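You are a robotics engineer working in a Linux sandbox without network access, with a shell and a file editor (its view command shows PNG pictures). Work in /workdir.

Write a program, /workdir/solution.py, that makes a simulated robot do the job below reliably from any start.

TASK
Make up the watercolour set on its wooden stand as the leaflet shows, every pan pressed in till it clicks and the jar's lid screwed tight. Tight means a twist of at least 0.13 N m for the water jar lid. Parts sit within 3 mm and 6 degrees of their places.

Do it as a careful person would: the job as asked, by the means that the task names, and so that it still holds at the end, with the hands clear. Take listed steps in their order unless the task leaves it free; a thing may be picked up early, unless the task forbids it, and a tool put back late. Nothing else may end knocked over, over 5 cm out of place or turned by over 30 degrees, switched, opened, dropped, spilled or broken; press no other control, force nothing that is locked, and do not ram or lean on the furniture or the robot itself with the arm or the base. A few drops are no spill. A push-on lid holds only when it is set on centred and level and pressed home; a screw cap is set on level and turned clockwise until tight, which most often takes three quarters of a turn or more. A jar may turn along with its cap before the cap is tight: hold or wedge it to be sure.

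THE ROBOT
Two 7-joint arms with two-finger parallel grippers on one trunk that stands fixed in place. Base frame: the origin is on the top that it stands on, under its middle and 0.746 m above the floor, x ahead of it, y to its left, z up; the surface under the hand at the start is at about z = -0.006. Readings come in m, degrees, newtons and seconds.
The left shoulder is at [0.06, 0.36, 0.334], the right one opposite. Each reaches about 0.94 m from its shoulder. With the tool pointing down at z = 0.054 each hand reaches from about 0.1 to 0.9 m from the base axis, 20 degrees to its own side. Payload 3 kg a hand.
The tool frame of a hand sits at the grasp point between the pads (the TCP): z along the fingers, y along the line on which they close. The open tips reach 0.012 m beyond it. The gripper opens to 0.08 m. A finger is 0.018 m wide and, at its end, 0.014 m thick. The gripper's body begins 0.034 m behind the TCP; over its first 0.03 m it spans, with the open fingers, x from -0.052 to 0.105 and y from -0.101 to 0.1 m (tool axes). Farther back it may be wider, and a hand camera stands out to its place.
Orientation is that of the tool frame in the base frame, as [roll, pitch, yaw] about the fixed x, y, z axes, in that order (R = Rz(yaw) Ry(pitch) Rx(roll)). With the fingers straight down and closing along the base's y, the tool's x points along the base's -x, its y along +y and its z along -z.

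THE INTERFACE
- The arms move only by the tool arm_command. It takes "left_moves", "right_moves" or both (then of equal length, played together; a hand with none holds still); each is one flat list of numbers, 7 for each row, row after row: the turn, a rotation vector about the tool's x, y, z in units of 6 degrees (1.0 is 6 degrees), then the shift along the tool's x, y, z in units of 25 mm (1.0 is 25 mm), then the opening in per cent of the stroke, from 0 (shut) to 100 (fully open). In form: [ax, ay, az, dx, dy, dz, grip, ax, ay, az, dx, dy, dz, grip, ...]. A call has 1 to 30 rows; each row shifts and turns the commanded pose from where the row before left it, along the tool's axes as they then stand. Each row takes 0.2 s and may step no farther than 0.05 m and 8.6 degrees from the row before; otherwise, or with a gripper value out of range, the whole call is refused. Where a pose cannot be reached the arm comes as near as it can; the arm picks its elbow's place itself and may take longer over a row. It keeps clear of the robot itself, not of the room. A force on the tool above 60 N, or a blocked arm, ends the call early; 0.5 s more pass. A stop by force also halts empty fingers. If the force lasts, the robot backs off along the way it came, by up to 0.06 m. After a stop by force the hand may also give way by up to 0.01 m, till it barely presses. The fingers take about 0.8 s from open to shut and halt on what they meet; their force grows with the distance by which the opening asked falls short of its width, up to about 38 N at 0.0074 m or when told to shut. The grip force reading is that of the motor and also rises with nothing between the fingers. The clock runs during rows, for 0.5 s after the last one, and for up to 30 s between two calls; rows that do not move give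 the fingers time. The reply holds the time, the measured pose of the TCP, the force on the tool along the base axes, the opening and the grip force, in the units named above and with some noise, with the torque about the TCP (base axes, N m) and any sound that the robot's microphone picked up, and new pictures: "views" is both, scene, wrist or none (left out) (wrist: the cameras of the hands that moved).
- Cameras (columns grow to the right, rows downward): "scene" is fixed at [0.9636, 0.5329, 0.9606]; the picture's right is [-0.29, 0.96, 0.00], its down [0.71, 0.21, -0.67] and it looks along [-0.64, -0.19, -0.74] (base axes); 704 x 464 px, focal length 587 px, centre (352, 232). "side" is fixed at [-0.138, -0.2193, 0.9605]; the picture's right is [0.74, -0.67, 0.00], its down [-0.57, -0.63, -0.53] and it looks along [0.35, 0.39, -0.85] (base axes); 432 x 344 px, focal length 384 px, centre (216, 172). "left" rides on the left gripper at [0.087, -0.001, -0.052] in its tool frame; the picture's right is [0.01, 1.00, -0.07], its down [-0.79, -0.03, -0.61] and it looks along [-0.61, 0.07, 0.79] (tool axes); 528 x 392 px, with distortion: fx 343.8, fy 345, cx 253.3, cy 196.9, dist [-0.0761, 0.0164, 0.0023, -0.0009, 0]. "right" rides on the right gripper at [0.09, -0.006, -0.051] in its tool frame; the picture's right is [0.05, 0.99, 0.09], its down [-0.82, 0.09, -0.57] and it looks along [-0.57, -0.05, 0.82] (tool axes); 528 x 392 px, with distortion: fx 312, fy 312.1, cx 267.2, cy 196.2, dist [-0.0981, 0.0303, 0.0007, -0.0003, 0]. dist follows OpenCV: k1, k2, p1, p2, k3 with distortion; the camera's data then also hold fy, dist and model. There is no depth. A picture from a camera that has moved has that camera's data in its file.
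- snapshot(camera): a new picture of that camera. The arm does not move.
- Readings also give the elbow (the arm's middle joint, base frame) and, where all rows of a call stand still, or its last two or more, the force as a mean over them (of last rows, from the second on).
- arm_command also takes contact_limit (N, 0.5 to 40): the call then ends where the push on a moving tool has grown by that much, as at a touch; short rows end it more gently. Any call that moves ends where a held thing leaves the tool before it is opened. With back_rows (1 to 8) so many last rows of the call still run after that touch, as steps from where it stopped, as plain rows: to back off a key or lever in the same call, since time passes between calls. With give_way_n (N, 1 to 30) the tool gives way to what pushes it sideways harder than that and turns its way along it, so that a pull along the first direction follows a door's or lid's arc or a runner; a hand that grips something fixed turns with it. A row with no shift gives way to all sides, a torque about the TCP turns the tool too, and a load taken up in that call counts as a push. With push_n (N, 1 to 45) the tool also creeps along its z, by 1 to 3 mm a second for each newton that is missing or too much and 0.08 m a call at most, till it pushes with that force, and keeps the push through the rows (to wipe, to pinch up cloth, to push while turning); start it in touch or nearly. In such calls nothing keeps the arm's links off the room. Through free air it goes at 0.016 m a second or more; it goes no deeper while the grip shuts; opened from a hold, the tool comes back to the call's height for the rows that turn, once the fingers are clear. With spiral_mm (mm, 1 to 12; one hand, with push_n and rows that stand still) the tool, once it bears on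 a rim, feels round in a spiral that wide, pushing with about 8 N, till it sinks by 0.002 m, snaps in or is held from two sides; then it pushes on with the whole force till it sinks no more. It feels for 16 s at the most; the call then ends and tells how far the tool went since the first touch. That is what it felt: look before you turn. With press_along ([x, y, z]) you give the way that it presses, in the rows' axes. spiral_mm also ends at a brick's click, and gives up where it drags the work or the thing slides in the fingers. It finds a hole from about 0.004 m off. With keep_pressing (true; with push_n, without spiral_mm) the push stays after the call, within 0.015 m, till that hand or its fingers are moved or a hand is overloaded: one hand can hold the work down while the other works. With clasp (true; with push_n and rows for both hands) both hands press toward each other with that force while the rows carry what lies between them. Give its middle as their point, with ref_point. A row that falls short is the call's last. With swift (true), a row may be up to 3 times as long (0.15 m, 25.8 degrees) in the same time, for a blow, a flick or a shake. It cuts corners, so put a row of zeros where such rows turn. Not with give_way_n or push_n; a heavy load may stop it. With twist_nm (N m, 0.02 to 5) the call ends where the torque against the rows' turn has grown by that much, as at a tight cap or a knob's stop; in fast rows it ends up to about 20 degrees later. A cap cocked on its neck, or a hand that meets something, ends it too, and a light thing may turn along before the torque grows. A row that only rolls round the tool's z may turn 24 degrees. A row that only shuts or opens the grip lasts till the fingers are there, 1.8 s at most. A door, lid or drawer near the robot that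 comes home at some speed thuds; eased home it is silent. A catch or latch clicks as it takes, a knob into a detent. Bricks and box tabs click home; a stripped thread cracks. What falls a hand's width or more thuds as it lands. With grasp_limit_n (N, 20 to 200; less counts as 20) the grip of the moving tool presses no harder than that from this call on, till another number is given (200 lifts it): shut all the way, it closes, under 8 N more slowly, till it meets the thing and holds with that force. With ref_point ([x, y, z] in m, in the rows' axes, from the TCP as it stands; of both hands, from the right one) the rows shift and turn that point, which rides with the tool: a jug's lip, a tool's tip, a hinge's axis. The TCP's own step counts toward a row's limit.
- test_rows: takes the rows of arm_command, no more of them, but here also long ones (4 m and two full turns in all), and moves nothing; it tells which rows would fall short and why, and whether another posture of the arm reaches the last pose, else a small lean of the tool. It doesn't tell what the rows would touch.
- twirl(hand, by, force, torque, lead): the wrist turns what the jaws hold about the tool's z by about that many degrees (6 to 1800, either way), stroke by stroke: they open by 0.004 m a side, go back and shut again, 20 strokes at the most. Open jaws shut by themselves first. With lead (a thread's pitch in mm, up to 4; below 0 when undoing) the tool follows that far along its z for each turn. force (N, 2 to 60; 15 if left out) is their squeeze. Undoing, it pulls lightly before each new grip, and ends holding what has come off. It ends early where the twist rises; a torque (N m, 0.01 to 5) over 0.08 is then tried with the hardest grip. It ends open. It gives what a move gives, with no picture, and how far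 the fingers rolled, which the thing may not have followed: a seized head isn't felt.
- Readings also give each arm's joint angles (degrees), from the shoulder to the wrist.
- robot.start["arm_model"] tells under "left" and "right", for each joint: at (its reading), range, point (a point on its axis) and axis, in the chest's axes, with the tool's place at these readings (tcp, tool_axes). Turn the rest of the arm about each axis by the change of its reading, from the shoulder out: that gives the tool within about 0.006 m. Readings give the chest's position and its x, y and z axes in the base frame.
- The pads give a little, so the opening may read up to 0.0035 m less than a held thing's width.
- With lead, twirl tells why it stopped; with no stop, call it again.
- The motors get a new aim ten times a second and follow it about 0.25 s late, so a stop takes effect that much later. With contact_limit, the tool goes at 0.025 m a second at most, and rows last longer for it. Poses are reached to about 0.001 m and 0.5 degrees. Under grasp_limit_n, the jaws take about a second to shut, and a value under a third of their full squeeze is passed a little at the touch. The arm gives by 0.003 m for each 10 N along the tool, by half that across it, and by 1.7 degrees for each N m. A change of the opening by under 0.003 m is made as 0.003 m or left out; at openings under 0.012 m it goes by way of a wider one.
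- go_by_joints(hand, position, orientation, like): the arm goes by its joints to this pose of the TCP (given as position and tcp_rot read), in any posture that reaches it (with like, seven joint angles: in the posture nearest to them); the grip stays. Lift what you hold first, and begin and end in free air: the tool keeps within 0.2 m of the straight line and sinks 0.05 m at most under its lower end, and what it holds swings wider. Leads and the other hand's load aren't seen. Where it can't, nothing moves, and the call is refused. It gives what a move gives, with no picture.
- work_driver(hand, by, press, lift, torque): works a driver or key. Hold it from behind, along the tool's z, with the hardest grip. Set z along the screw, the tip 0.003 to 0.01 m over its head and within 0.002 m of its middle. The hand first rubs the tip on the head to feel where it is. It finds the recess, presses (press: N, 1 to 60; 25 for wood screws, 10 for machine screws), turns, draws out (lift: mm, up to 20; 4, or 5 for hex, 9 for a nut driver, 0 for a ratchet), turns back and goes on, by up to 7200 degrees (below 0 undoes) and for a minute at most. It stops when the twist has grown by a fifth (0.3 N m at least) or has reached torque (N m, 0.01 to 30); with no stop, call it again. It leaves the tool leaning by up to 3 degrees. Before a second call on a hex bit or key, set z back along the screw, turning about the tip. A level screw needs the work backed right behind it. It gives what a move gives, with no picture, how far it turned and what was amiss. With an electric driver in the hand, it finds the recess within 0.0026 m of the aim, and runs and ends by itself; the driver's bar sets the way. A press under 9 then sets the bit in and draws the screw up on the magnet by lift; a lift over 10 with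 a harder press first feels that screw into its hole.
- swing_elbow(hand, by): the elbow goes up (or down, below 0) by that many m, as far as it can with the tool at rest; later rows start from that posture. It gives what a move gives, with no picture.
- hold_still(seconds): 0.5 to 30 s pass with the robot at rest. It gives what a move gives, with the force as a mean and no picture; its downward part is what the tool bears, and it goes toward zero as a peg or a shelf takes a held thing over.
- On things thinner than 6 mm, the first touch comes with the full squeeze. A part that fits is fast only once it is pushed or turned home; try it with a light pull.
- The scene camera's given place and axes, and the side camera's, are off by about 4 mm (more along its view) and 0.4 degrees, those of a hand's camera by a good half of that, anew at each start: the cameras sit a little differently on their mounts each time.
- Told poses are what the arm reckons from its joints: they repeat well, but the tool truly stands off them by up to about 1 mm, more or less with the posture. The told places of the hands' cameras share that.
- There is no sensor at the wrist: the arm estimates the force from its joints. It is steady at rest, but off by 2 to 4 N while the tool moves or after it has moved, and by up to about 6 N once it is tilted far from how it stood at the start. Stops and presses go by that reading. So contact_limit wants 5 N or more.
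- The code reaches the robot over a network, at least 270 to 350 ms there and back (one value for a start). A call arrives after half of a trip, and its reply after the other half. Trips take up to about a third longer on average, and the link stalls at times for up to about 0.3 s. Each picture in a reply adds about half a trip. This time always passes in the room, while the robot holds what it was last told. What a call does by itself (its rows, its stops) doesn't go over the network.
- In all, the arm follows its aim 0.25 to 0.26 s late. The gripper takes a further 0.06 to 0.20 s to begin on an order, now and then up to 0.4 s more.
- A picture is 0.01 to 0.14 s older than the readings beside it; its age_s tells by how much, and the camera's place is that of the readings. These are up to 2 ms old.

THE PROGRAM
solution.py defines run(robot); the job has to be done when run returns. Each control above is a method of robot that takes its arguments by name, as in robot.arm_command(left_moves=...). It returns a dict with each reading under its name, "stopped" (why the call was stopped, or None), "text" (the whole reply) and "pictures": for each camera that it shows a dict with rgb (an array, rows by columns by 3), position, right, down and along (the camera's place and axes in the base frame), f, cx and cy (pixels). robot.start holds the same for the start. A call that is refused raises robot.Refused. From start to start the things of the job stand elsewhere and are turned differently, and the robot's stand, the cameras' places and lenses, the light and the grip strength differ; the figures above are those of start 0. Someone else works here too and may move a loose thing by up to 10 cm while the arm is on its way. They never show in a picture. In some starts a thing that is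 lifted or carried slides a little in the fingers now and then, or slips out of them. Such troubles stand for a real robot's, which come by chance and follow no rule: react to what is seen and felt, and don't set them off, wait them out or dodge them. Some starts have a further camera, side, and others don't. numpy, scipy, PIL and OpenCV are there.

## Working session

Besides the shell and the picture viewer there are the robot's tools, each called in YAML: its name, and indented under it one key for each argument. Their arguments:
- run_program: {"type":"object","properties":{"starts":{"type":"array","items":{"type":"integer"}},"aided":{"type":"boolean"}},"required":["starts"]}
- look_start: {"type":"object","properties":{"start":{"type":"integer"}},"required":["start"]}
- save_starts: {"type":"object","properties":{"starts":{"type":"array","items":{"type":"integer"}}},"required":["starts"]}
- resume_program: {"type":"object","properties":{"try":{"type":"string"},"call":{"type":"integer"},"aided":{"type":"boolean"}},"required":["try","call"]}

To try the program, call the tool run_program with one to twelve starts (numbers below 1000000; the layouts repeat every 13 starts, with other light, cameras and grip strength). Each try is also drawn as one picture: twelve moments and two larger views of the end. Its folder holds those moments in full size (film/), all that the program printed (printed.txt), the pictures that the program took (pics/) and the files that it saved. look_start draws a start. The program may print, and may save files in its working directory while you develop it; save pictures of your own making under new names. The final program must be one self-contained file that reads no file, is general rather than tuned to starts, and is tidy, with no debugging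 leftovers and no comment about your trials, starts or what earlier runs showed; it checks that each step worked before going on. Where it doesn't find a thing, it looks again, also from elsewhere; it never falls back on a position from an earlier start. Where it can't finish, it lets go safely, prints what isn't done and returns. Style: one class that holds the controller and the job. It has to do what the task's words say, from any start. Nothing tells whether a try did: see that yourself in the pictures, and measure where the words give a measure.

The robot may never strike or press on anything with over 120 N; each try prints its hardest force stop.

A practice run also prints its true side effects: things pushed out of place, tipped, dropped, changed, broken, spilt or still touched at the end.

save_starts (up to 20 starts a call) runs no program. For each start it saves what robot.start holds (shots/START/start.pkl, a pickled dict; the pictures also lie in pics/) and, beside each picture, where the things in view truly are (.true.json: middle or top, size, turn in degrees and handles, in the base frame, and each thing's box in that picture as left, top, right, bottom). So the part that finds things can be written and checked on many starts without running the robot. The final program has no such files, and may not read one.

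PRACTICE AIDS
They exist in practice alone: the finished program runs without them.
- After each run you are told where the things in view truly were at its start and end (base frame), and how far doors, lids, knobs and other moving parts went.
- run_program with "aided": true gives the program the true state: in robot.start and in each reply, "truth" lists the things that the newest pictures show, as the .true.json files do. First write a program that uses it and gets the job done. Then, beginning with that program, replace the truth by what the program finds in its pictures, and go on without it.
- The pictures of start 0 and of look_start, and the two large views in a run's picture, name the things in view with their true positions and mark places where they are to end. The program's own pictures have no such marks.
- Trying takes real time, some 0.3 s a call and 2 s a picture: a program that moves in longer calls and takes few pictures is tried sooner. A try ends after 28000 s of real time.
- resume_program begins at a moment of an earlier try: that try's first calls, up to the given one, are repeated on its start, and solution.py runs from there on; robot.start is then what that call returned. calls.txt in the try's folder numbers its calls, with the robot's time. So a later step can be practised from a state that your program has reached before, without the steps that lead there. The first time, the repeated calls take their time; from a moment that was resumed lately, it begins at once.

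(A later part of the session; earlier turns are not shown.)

View /workdir/v/a.png

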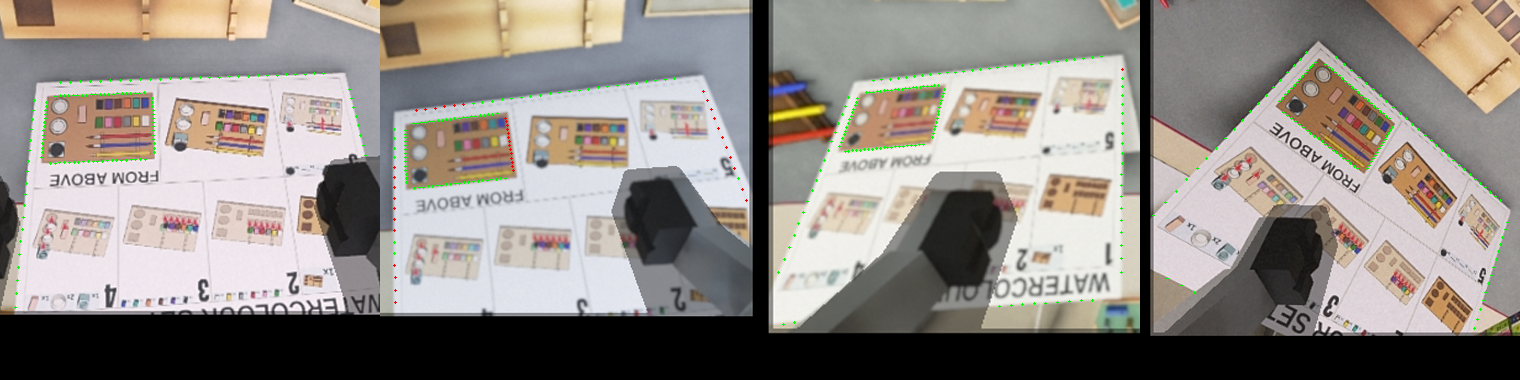

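```bash
cd /workdir && ls -la . src exp runs && wc -l src/*
```

```text
.:
total 120
drwxr-xr-x  9 agent agent  4096 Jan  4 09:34 .
drwxr-xr-x 22 root  root   4096 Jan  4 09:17 ..
-rw-r--r--  1 agent agent  1092 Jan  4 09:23 crop.py
-rw-r--r--  1 agent agent  2051 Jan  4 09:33 dev.py
drwxr-xr-x  2 agent agent  4096 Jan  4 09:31 exp
-rw-r--r--  1 agent agent  1523 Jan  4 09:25 fit1.pkl
-rw-r--r--  1 agent agent  1592 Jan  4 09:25 fit1.py
-rw-r--r--  1 agent agent  2196 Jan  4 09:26 kin.py
-rw-r--r--  1 agent agent   657 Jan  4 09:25 m1.py
-rw-r--r--  1 agent agent  1394 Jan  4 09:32 m2.py
-rw-r--r--  1 agent agent  3322 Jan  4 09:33 m3.py
-rw-r--r--  1 agent agent  1688 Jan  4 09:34 m4.py
-rw-r--r--  1 agent agent   597 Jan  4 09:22 mont.py
-rw-r--r--  1 agent agent   457 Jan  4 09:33 mount1.pkl
-rw-r--r--  1 agent agent  1429 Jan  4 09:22 ortho.py
drwxr-xr-x  2 agent agent  4096 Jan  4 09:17 pics
drwxr-xr-x 10 agent agent  4096 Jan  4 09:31 runs
drwxr-xr-x 22 agent agent  4096 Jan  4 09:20 shots
-rw-r--r--  1 agent agent 19196 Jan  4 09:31 solution.py
drwxr-xr-x  2 agent agent  4096 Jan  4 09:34 src
drwxr-xr-x  3 agent agent  4096 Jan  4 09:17 start0
-rw-r--r--  1 agent agent   914 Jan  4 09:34 t1.py
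-rw-r--r--  1 agent agent   779 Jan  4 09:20 tab.py
drwxr-xr-x  2 agent agent  4096 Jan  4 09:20 v
-rw-r--r--  1 agent agent  3074 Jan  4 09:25 vis0.py

exp:
total 20
drwxr-xr-x 2 agent agent 4096 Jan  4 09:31 .
drwxr-xr-x 9 agent agent 4096 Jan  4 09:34 ..
-rw-r--r-- 1 agent agent 1783 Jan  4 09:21 lib0.py
-rw-r--r-- 1 agent agent 1956 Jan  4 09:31 logger.py
-rw-r--r-- 1 agent agent  768 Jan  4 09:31 survey.py

runs:
total 40
drwxr-xr-x 10 agent agent 4096 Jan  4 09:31 .
drwxr-xr-x  9 agent agent 4096 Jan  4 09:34 ..
drwxr-xr-x  3 agent agent 4096 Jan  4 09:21 002_start1
drwxr-xr-x  4 agent agent 4096 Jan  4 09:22 003_start1
drwxr-xr-x  4 agent agent 4096 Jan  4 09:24 004_start1
drwxr-xr-x  4 agent agent 4096 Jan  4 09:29 005_start1
drwxr-xr-x  4 agent agent 4096 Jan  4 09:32 006_start0
drwxr-xr-x  4 agent agent 4096 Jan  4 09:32 006_start2
drwxr-xr-x  4 agent agent 4096 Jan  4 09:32 006_start5
drwxr-xr-x  4 agent agent 4096 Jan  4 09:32 006_start8

src:
total 48
drwxr-xr-x 2 agent agent  4096 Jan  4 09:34 .
drwxr-xr-x 9 agent agent  4096 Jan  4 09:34 ..
-rw-r--r-- 1 agent agent  2849 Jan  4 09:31 10_geometry.py
-rw-r--r-- 1 agent agent  6247 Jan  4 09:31 20_arm.py
-rw-r--r-- 1 agent agent 11410 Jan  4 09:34 30_vision.py
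-rw-r--r-- 1 agent agent  4113 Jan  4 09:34 40_models.py
-rw-r--r-- 1 agent agent  7376 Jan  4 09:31 50_control.py
   84 src/10_geometry.py
  109 src/20_arm.py
  212 src/30_vision.py
   73 src/40_models.py
  149 src/50_control.py
  627 total
```

```bash
cd /workdir && cat src/10* src/20* src/30*
```

```text
"""Makes up the watercolour set on its wooden stand as the leaflet shows.

Lengths are in millimetres and angles in degrees; a pose is a 4 x 4 matrix in the base frame.
"""
from types import SimpleNamespace as Record

import cv2
import numpy as np
from scipy.ndimage import gaussian_filter1d
from scipy.optimize import linear_sum_assignment
from scipy.sparse.csgraph import dijkstra
from scipy.spatial.transform import Rotation

# ---------------------------------------------------------------- geometry

X, Y, Z = range(3)
norm = np.linalg.norm
inv = np.linalg.inv


def shift(x=0.0, y=0.0, z=0.0):
    pose = np.eye(4)
    pose[:3, 3] = x, y, z
    return pose


def turn(axis, degrees):
    """A turn about a coordinate axis; an array of angles gives an array of poses."""
    angle = np.radians(degrees)
    pose = np.zeros(np.shape(angle) + (4, 4))
    i, j = (axis + 1) % 3, (axis + 2) % 3
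    pose[..., axis, axis] = pose[..., 3, 3] = 1
    pose[..., i, i] = pose[..., j, j] = np.cos(angle)
    pose[..., j, i] = np.sin(angle)
    pose[..., i, j] = -pose[..., j, i]
    return pose


def to_pose(vector):
    """The pose of a shift and a rotation vector."""
    pose = shift(*vector[:3])
    pose[:3, :3] = cv2.Rodrigues(np.radians(vector[3:6]))[0]
    return pose


def to_vector(pose):
    return np.r_[pose[:3, 3], Rotation.from_matrix(pose[:3, :3]).as_rotvec(degrees=True)]


def apply(pose, points):
    return np.asarray(points, float) @ np.swapaxes(pose[..., :3, :3], -1, -2) + pose[..., None, :3, 3]


def heading_of(pose, axis=X):
    return np.degrees(np.arctan2(pose[Y, axis], pose[X, axis]))


def solid(pose, half=(0, 0, 0), radius=0.0, pad=0.0):
    """A box about a pose, widened by radius around its z and by pad all round."""
    return np.r_[inv(pose)[:3].ravel(), half, radius, pad]


def distances(points, solids):
    """Signed distances from points (..., 3) to each solid."""
    solids = np.asarray(solids, np.float32)
    flat = np.reshape(points, (-1, 3)).astype(np.float32)
    x, y, z = (np.abs(flat @ solids[:, 4 * i:4 * i + 3].T + solids[:, 4 * i + 3]) - solids[:, 12 + i]
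               for i in (X, Y, Z))

    def corner(a, b):
        return np.sqrt(np.maximum(a, 0) ** 2 + np.maximum(b, 0) ** 2) + np.minimum(np.maximum(a, b), 0)

    gaps = corner(corner(x, y) - solids[:, 15], z) - solids[:, 16]
    return gaps.reshape(np.shape(points)[:-1] + (len(solids),))


def clearance(centres, radii, solids, far=60.0):
    """The least gap between each set of balls (..., n, 3) and the solids, counted up to far."""
    low, high = centres.reshape(-1, 3).min(0), centres.reshape(-1, 3).max(0)
    near = distances((low + high) / 2, solids) < norm(high - low) / 2 + np.max(radii) + far
    gaps = distances(centres, np.asarray(solids)[near]).min(-1, initial=1e4) - radii
    return np.minimum(gaps.min(-1), far)


# ---------------------------------------------------------------- the robot's shape and reach

SIDES = {'left': 1, 'right': -1}
OTHER = {'left': 'right', 'right': 'left'}
MIRROR = np.outer([1, -1, 1, 1], [1, -1, 1, 1])  # the left arm is the right one's mirror image
SHOULDER = shift(60, -360, 334)
UPPER_ARM, FOREARM, WRIST = (82.5, 0, 316), (-82.5, 0, 384), (-88, 0, 207)
JOINT_RANGE = np.array([[-164, 164], [-99, 99], [-164, 164], [28, 174], [-164, 164], [-33, 179], [-209, 119]])
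JOINT_COMFORT = np.array([25, 15, 25, 12, 25, 20, 20])
PARKED = np.array([-80.0, -25, 0, 125, 0, 80, -45])
STROKE = 80.0
LENS = shift(89, 0, -52) @ turn(Y, -32)  # about where a hand camera sits, z into its free view

# Balls (x, y, z, radius) that cover the links from the shoulder to the wrist, in the links' frames.
LINK_BALLS = [np.array(balls, float) for balls in (
    [(0, 55, 0, 72), (0, -55, 0, 72), (0, 0, 100, 65), (0, 0, 170, 60)],
    [(-82, 0, -80, 60), (-40, 30, -30, 60), (0, 55, 0, 60)],
    [(0, -55, 0, 60), (-45, -30, 40, 60), (-82, 0, 95, 60)],
    [(0, 0, -230, 58), (0, 25, -180, 50), (0, 60, -130, 35), (0, 80, -80, 33), (0, 75, 0, 55)],
    [(0, 0, 0, 56), (-44, 0, 0, 50), (-88, 0, -35, 52), (-88, 0, 15, 52)])]
HAND_BALLS = np.array([(0, 0, -140, 47), (-38, -38, -125, 35), (-35, 0, -60, 23), (60, 0, -75, 15), (97, 0, -65, 25)]
                      + [(0, y, z, 30) for y in (-76, -40, 0, 40, 76) for z in (-62, -92)], float)
ARM_RADII = np.vstack(LINK_BALLS + [HAND_BALLS])[:, 3]
UPPER_BALLS, WRIST_BALLS, TOOL_BALLS = slice(0, 4), slice(14, None), slice(19, None)

MAST = [solid(shift(0, 0, 15), (0, 0, 30), 52), solid(shift(0, 0, 65), (0, 0, 22), 40),
        solid(shift(-23, 0, 97), (92, 28, 11)), solid(shift(-87, 0, 104), (0, 0, 17), 30),
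        solid(shift(-3, 0, 100) @ turn(Y, -14) @ shift(z=450), (0, 0, 450), 19)]
FEET = {side: [solid(shift(60, 360 * sign, 60), (0, 0, 70), 76), solid(shift(60, 360 * sign, 200), (0, 0, 70), 64),
               solid(shift(-25, 360 * sign, 40), (45, 70, 50), 25)] for side, sign in SIDES.items()}


def tool_pose(point, heading, lean=0.0):
    """Fingers down with the hand camera looking toward heading; lean raises the camera's side."""
    return shift(*point) @ turn(Z, heading) @ turn(Y, 180 + np.asarray(lean))


def link_frames(side, joints):
    """The frames of the five links and of the tool for postures (..., 7)."""
    q = np.moveaxis(np.asarray(joints, float), -1, 0)
    frames = [SHOULDER @ turn(Z, q[0]) @ turn(Y, q[1])]
    for step in (turn(Z, q[2]) @ shift(*UPPER_ARM), turn(Y, q[3]), shift(*FOREARM) @ turn(Z, q[4]),
                 turn(Y, q[5]), shift(*WRIST) @ turn(Z, q[6])):
        frames.append(frames[-1] @ step)
    return frames if side == 'right' else [frame * MIRROR for frame in frames]


def arm_balls(side, frames):
    flip = [1, -SIDES[side], 1]
    return np.concatenate([apply(frame, balls[:, :3] * flip)
                           for frame, balls in zip(frames, LINK_BALLS + [HAND_BALLS])], -2)


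def self_clearance(balls):
    gaps = norm(balls[..., UPPER_BALLS, None, :] - balls[..., None, WRIST_BALLS, :], axis=-1)
    return (gaps - ARM_RADII[UPPER_BALLS, None] - ARM_RADII[WRIST_BALLS]).min((-1, -2))


def gripper_points(opening):
    """Points on the fingers and on the underside of the gripper, in the tool frame."""
    fingers = [(x, sign * (opening / 2 + y), z) for sign in (-1, 1) for x in (-9, -3, 3, 9)
               for z, thick in ((12, 14), (2, 14), (-8, 15), (-20, 21)) for y in (0, thick / 2, thick)]
    body = [(x, y, z) for y in np.linspace(-101, 101, 13) for x, z in ((-16, -34), (16, -34), (-29, -62), (29, -62))]
    cameras = [(x, y, z) for y in (-18, 18) for x, z in ((-35, -36), (-52, -42), (80, -48), (105, -42), (120, -62))]
    return np.array(fingers + body + cameras, float)


def postures(side, poses):
    """Postures (..., n, 7) that give each tool pose, over a sweep of the last joint; NaN where there is none."""
    poses = np.asarray(poses) if side == 'right' else np.asarray(poses) * MIRROR
    q7 = np.arange(-206.0, 118, 4)
    wrist = inv(SHOULDER) @ poses[..., None, :, :] @ (turn(Z, -q7) @ inv(shift(*WRIST)))
    reach = np.einsum('...ij,...i->...j', wrist[..., :3, :3], wrist[..., :3, 3])
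    upper, fore = norm(UPPER_ARM), norm(FOREARM)
    upper_angle, fore_angle = np.arctan2(UPPER_ARM[X], UPPER_ARM[Z]), np.arctan2(FOREARM[X], FOREARM[Z])
    found = []
    with np.errstate(invalid='ignore', divide='ignore'):
        bend = np.arccos(((reach ** 2).sum(-1) - upper ** 2 - fore ** 2) / (2 * upper * fore))
        q4 = np.degrees(bend + upper_angle - fore_angle)
        across = upper * np.sin(fore_angle - bend) + FOREARM[X]
        along = upper * np.cos(fore_angle - bend) + FOREARM[Z]
        swivel = np.arcsin(-reach[..., Y] / across)
        for twist in (swivel, np.copysign(np.pi, swivel) - swivel):
            q6 = np.degrees(np.arctan2(across * np.cos(twist), along) - np.arctan2(reach[..., X], reach[..., Z]))
            q5, q6 = np.degrees(twist), (q6 + 90) % 360 - 90
            r = wrist @ turn(Y, -q6) @ turn(Z, -q5) @ turn(Y, -q4)
            for sign in (1, -1):
                q1 = np.degrees(np.arctan2(sign * r[..., Y, Z], sign * r[..., X, Z]))
                q2 = np.degrees(sign * np.arccos(r[..., Z, Z]))
                q3 = np.degrees(np.arctan2(sign * r[..., Z, Y], -sign * r[..., Z, X]))
                found.append(np.stack([q1, q2, q3, q4, q5, q6, q7 + 0 * q1], -1))
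    found = np.concatenate(found, -2)
    found[~((found > JOINT_RANGE[:, 0] + 1.5) & (found < JOINT_RANGE[:, 1] - 1.5)).all(-1)] = np.nan
    return found


def strain(joints):
    """How awkward postures are: near the joints' ends or with the elbow swung out."""
    margin = np.minimum(joints - JOINT_RANGE[:, 0], JOINT_RANGE[:, 1] - joints)
    cost = 4 * (np.maximum(1 - margin / JOINT_COMFORT, 0) ** 2).sum(-1)
    cost += (joints[..., 4] / 80) ** 2 + (joints[..., 2] / 140) ** 2 + np.maximum(1 - joints[..., 3] / 70, 0)
    return np.nan_to_num(cost, nan=np.inf)


def crowding(gap, least, ample):
    """A cost that is nil for an ample gap and infinite under the least one."""
    return np.where(gap < least, np.inf, 3 * np.maximum((ample - gap) / (ample - least), 0) ** 2)


# ---------------------------------------------------------------- pictures and edge models

# An edge model has one row for each sample: its point, the edge's direction, the normal of the face that shows it,
# the direction of its brighter side (or zeros), and how far a round shaft's outline lies beside the point.
POINT, TANGENT, FACING, BRIGHT, BULGE = slice(0, 3), slice(3, 6), slice(6, 9), slice(9, 12), slice(12, 13)
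UP = (0, 0, 1)


def edge(start, end, count, facing=UP, bright=(0, 0, 0), bulge=0.0):
    way = np.subtract(end, start)
    shares = 0.06 + 0.88 * (np.arange(count) + 0.5) / count
    return np.array([np.r_[start + share * way, way / norm(way), facing, bright, bulge] for share in shares])


def moved(pose, edges):
    """The edge model in another frame; the pose may also scale it."""
    size = norm(pose[:3, X])
    directions = edges[:, 3:12].reshape(-1, 3, 3) @ pose[:3, :3].T / size
    return np.c_[apply(pose, edges[:, POINT]), directions.reshape(-1, 9), edges[:, BULGE] * size]


def rectangle(pose, length, width, spacing, inside=0):
    """A rectangle's edges in the pose's xy plane; inside is 1 where it is brighter within, -1 where darker."""
    return moved(pose, np.vstack([
        moved(turn(Z, angle), edge((a / 2, -b / 2, 0), (a / 2, b / 2, 0), int(b / spacing) + 1, UP, (-inside, 0, 0)))
        for angle, a, b in ((0, length, width), (90, width, length), (180, length, width), (270, width, length))]))


def circle(pose, radius, count, inside=0, facing=UP):
    sample = edge((radius, -1, 0), (radius, 1, 0), 1, facing, (-inside, 0, 0))
    return np.vstack([moved(pose @ turn(Z, 360 * i / count), sample) for i in range(count)])


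def scaling(size):
    return np.diag([size, size, size, 1.0])


def box_corners(low, high):
    return np.array([(x, y, z) for x in (low[X], high[X]) for y in (low[Y], high[Y]) for z in (low[Z], high[Z])], float)


def make_picture(data, side, tool, opening, mount):
    """A hand camera's picture with its pose (eye) and a mask of what the fingers leave free."""
    told = shift(*np.multiply(data['position'], 1000))
    told[:3, :3] = Rotation.from_matrix(np.transpose([data['right'], data['down'], data['along']])).as_matrix()
    rgb = np.asarray(data['rgb'], np.float32)
    picture = Record(rgb=rgb, side=side, tool=tool, told=told, eye=told @ mount, free=np.zeros(rgb.shape[:2], np.uint8),
                     focal=np.array([data['f'], data.get('fy', data['f'])]), centre=np.array([data['cx'], data['cy']]),
                     dist=data.get('dist', np.zeros(5)))
    picture.free[3:-3, 3:-3] = 1
    inner = opening / 2
    for sign in (-1, 1):
        knuckle = box_corners((-10, inner, -10), (10, inner + 15, -8))
        for end in (box_corners((-9, inner, 0), (9, inner + 14, 12)), box_corners((-11, inner, -40), (11, inner + 28, -34))):
            cover(picture, apply(tool, np.vstack([knuckle, end]) * [1, sign, 1]))
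    return picture


def to_pixels(picture, points):
    """Pixels of points given in the camera's frame; those far outside its view come out negative."""
    depth = np.maximum(points[..., Z], 1e-3)
    x, y = points[..., X] / depth, points[..., Y] / depth
    k1, k2, p1, p2, k3 = picture.dist
    r = np.minimum(x * x + y * y, 2.5)
    grow = 1 + r * (k1 + r * (k2 + r * k3))
    bent = np.stack([x * grow + 2 * p1 * x * y + p2 * (r + 2 * x * x), y * grow + p1 * (r + 2 * y * y) + 2 * p2 * x * y], -1)
    return np.where(r[..., None] < 2.5, picture.centre + picture.focal * bent, -1000)


def project(picture, points):
    return to_pixels(picture, apply(inv(picture.eye), points))


def lookup(image, pixels, how=cv2.INTER_LINEAR):
    """The image's values at pixels (n, 2) or (n, m, 2); zero outside it."""
    pixels = np.asarray(pixels, np.float32)
    values = cv2.remap(image, pixels.reshape(len(pixels), -1, 2), None, how)
    return values.reshape(pixels.shape[:-1] + image.shape[2:])


def is_free(picture, pixels):
    return lookup(picture.free, pixels, cv2.INTER_NEAREST) > 0


def cover(picture, points):
    """Marks the hull of the points as hiding what lies behind it."""
    pixels = project(picture, points)
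    pixels = pixels[pixels[:, 0] > -1000]
    if len(pixels):
        hull = cv2.convexHull(np.round(pixels).astype(np.int32))
        cv2.fillConvexPoly(picture.free, hull, 0)
        cv2.polylines(picture.free, [hull], True, 0, 5)


def hidden(points, eye, solids):
    """Which of the points the solids hide from an eye."""
    if not len(solids) or not len(points):
        return np.zeros(len(points), bool)
    shares = np.linspace(0.1, 0.9, 20)[:, None, None] ** 2.2
    return (distances(points + shares * (eye - points), solids) < 0.5).any((0, 2))


def in_view(picture, edges, solids=()):
    """The samples of a model, given in the camera's frame, as they show: points, pixels, normals, visibility."""
    beside = np.cross(edges[:, TANGENT], edges[:, POINT])
    points = edges[:, POINT] + edges[:, BULGE] * beside / norm(beside, axis=1, keepdims=True)
    pixels = to_pixels(picture, points)
    along = to_pixels(picture, points + 0.1 * edges[:, TANGENT]) - pixels
    normals = along[:, ::-1] * [1, -1] / np.maximum(norm(along, axis=1, keepdims=True), 1e-9)
    facing = (edges[:, FACING] * points).sum(1) <= -0.25 * norm(points, axis=1) * norm(edges[:, FACING], axis=1)
    shown = facing & is_free(picture, pixels)
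    shown[shown] = ~hidden(apply(picture.eye, points[shown]), picture.eye[:3, 3], solids)
    return Record(points=points, pixels=pixels, normals=normals, facing=facing, shown=shown)


def match_edges(picture, edges, reach, solids):
    """Finds for each sample the best edge within reach pixels across it."""
    view = in_view(picture, edges, solids)
    steps = np.arange(-reach - 3, reach + 3.01, 1 / 3)
    across = view.pixels[:, None] + steps[:, None] * view.normals[:, None]
    along = view.normals[:, None, ::-1] * [-1, 1]
    profile = np.mean([lookup(picture.rgb, across + offset * along) for offset in range(-2, 3)], 0)
    slope = 3 * gaussian_filter1d(profile, 2, axis=1, order=1)
    strength = norm(slope, axis=2) * np.sqrt(130 / (profile.mean(2) + 20))
    brighter = ((to_pixels(picture, view.points + 0.1 * edges[:, BRIGHT]) - view.pixels) * view.normals).sum(1)
    peaks = (strength >= np.roll(strength, 1, 1)) & (strength >= np.roll(strength, -1, 1)) & (np.abs(steps) <= reach)
    peaks &= (slope.sum(2) * np.sign(brighter)[:, None] >= 0) & is_free(picture, across)
    merit = peaks * np.sqrt(strength) * np.exp(-0.5 * (steps / reach) ** 2)
    rows, best = np.arange(len(edges)), merit.argmax(1).clip(1, len(steps) - 2)
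    before, top, after = (strength[rows, best + i] for i in (-1, 0, 1))
    offset = steps[best] + ((before - after) / np.minimum(before - 2 * top + after, -1e-6)).clip(-1, 1) / 6
    view.found = view.pixels + offset[:, None] * view.normals
    view.weights = view.shown * peaks[rows, best] * np.clip((top - 3) / 6, 0, 1)
    return view


def fit_edges(pictures, place, spread, reaches, solids=()):
    """Fits parameters, each starting at zero and known to within its spread, so that a model meets the edges.

    place(parameters, picture) gives the model in that camera's frame. The result holds the parameters, the share
    of the shown samples that lie on an edge (quality) and the share of the samples that show.
    """
    spread = np.asarray(spread, float)
    values = np.zeros(len(spread))

    def misses(values):
        parts = []
        for picture, view in zip(pictures, views):
            points = place(values * spread, picture)[:, POINT] + view.bulge
            parts.append(((to_pixels(picture, points) - view.found) * view.normals).sum(1))
        return np.concatenate(parts) * (weights > 0)

    for reach in reaches:
        views = []
        for picture in pictures:
            edges = place(values * spread, picture)
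            views.append(match_edges(picture, edges, reach, solids))
            views[-1].bulge = views[-1].points - edges[:, POINT]
        weights = np.concatenate([view.weights for view in views])
        start = misses(values)
        slopes = np.transpose([(misses(values + 1e-3 * unit) - start) / 1e-3 for unit in np.eye(len(values))])
        change = np.zeros(len(values))
        for tolerance in np.geomspace(reach, max(reach / 6, 0.4), 5):
            trust = weights / (1 + ((start + slopes @ change) / tolerance) ** 2) / 0.6 ** 2
            change = -np.linalg.solve((slopes.T * trust) @ slopes + np.eye(len(values)), (slopes.T * trust) @ start + values)
        values = values + change
    shown = sum(view.shown.sum() for view in views)
    return Record(values=values * spread, count=shown, shown=shown / max(sum(view.facing.sum() for view in views), 1),
                  quality=(weights * (np.abs(misses(values)) < 1.0)).sum() / max(shown, 1))


def plane_view(picture, plane, half, step):
    """The picture laid flat on a plane, half (x, y) around its origin: the colours, and where they are valid."""
    xs, ys = (np.arange(-int(extent / step), int(extent / step) + 1) * step for extent in half)
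    grid = np.stack([*np.meshgrid(xs, ys), np.zeros((len(ys), len(xs)))], -1)
    pixels = project(picture, grid @ plane[:3, :3].T + plane[:3, 3])
    return lookup(picture.rgb, pixels), is_free(picture, pixels)


def scan(picture, outline, plane, half, step, angles, count):
    """The poses on a plane at which a flat outline fits the picture's edges best, as (score, pose) pairs."""
    margin = int(norm(outline[:, :2], axis=1).max() / step) + 2
    colours, valid = plane_view(picture, plane, np.add(half, margin * step), step)
    colours = cv2.GaussianBlur(np.sqrt(colours + 20), (0, 0), 0.8)
    across, down = (cv2.Sobel(colours, -1, i, 1 - i, scale=1 / 8) for i in (1, 0))
    energy = (across ** 2 + down ** 2).sum(2) + 0.25 ** 2
    valid = cv2.erode(valid.astype(np.uint8), np.ones((5, 5), np.uint8))
    straight, slanted = valid * (across ** 2 - down ** 2).sum(2) / energy, valid * 2 * (across * down).sum(2) / energy
    maps = [(-np.cos(twice) * straight - np.sin(twice) * slanted).astype(np.float32)
            for twice in np.arange(24) * np.pi / 12]
    rows, columns = np.subtract(valid.shape, 2 * margin)
    best, best_angle = np.zeros((2, rows, columns), np.float32)
    for angle in angles:
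        score = np.zeros_like(best)
        for x, y, _, tx, ty in moved(turn(Z, angle), outline)[:, :5]:
            row, column = margin + round(y / step), margin + round(x / step)
            score += maps[round(np.arctan2(ty, tx) / np.pi * 24) % 24][row:row + rows, column:column + columns]
        best_angle[score > best] = angle
        best = np.maximum(best, score)
    peaks = np.argwhere((best == cv2.dilate(best, np.ones((7, 7), np.uint8))) & (best > 0.25 * len(outline)))
    return [(best[row, column] / len(outline),
             plane @ shift((column - columns // 2) * step, (row - rows // 2) * step) @ turn(Z, float(best_angle[row, column])))
            for row, column in sorted(peaks, key=lambda peak: -best[tuple(peak)])[:count]]


def colour_at(picture, points, solids=()):
    """The median colour at those of the points that show, or None."""
    pixels = project(picture, points)
    shown = is_free(picture, pixels) & ~hidden(points, picture.eye[:3, 3], solids)
    return np.median(lookup(picture.rgb, pixels[shown]), 0) if shown.sum() >= len(points) / 4 else None
```

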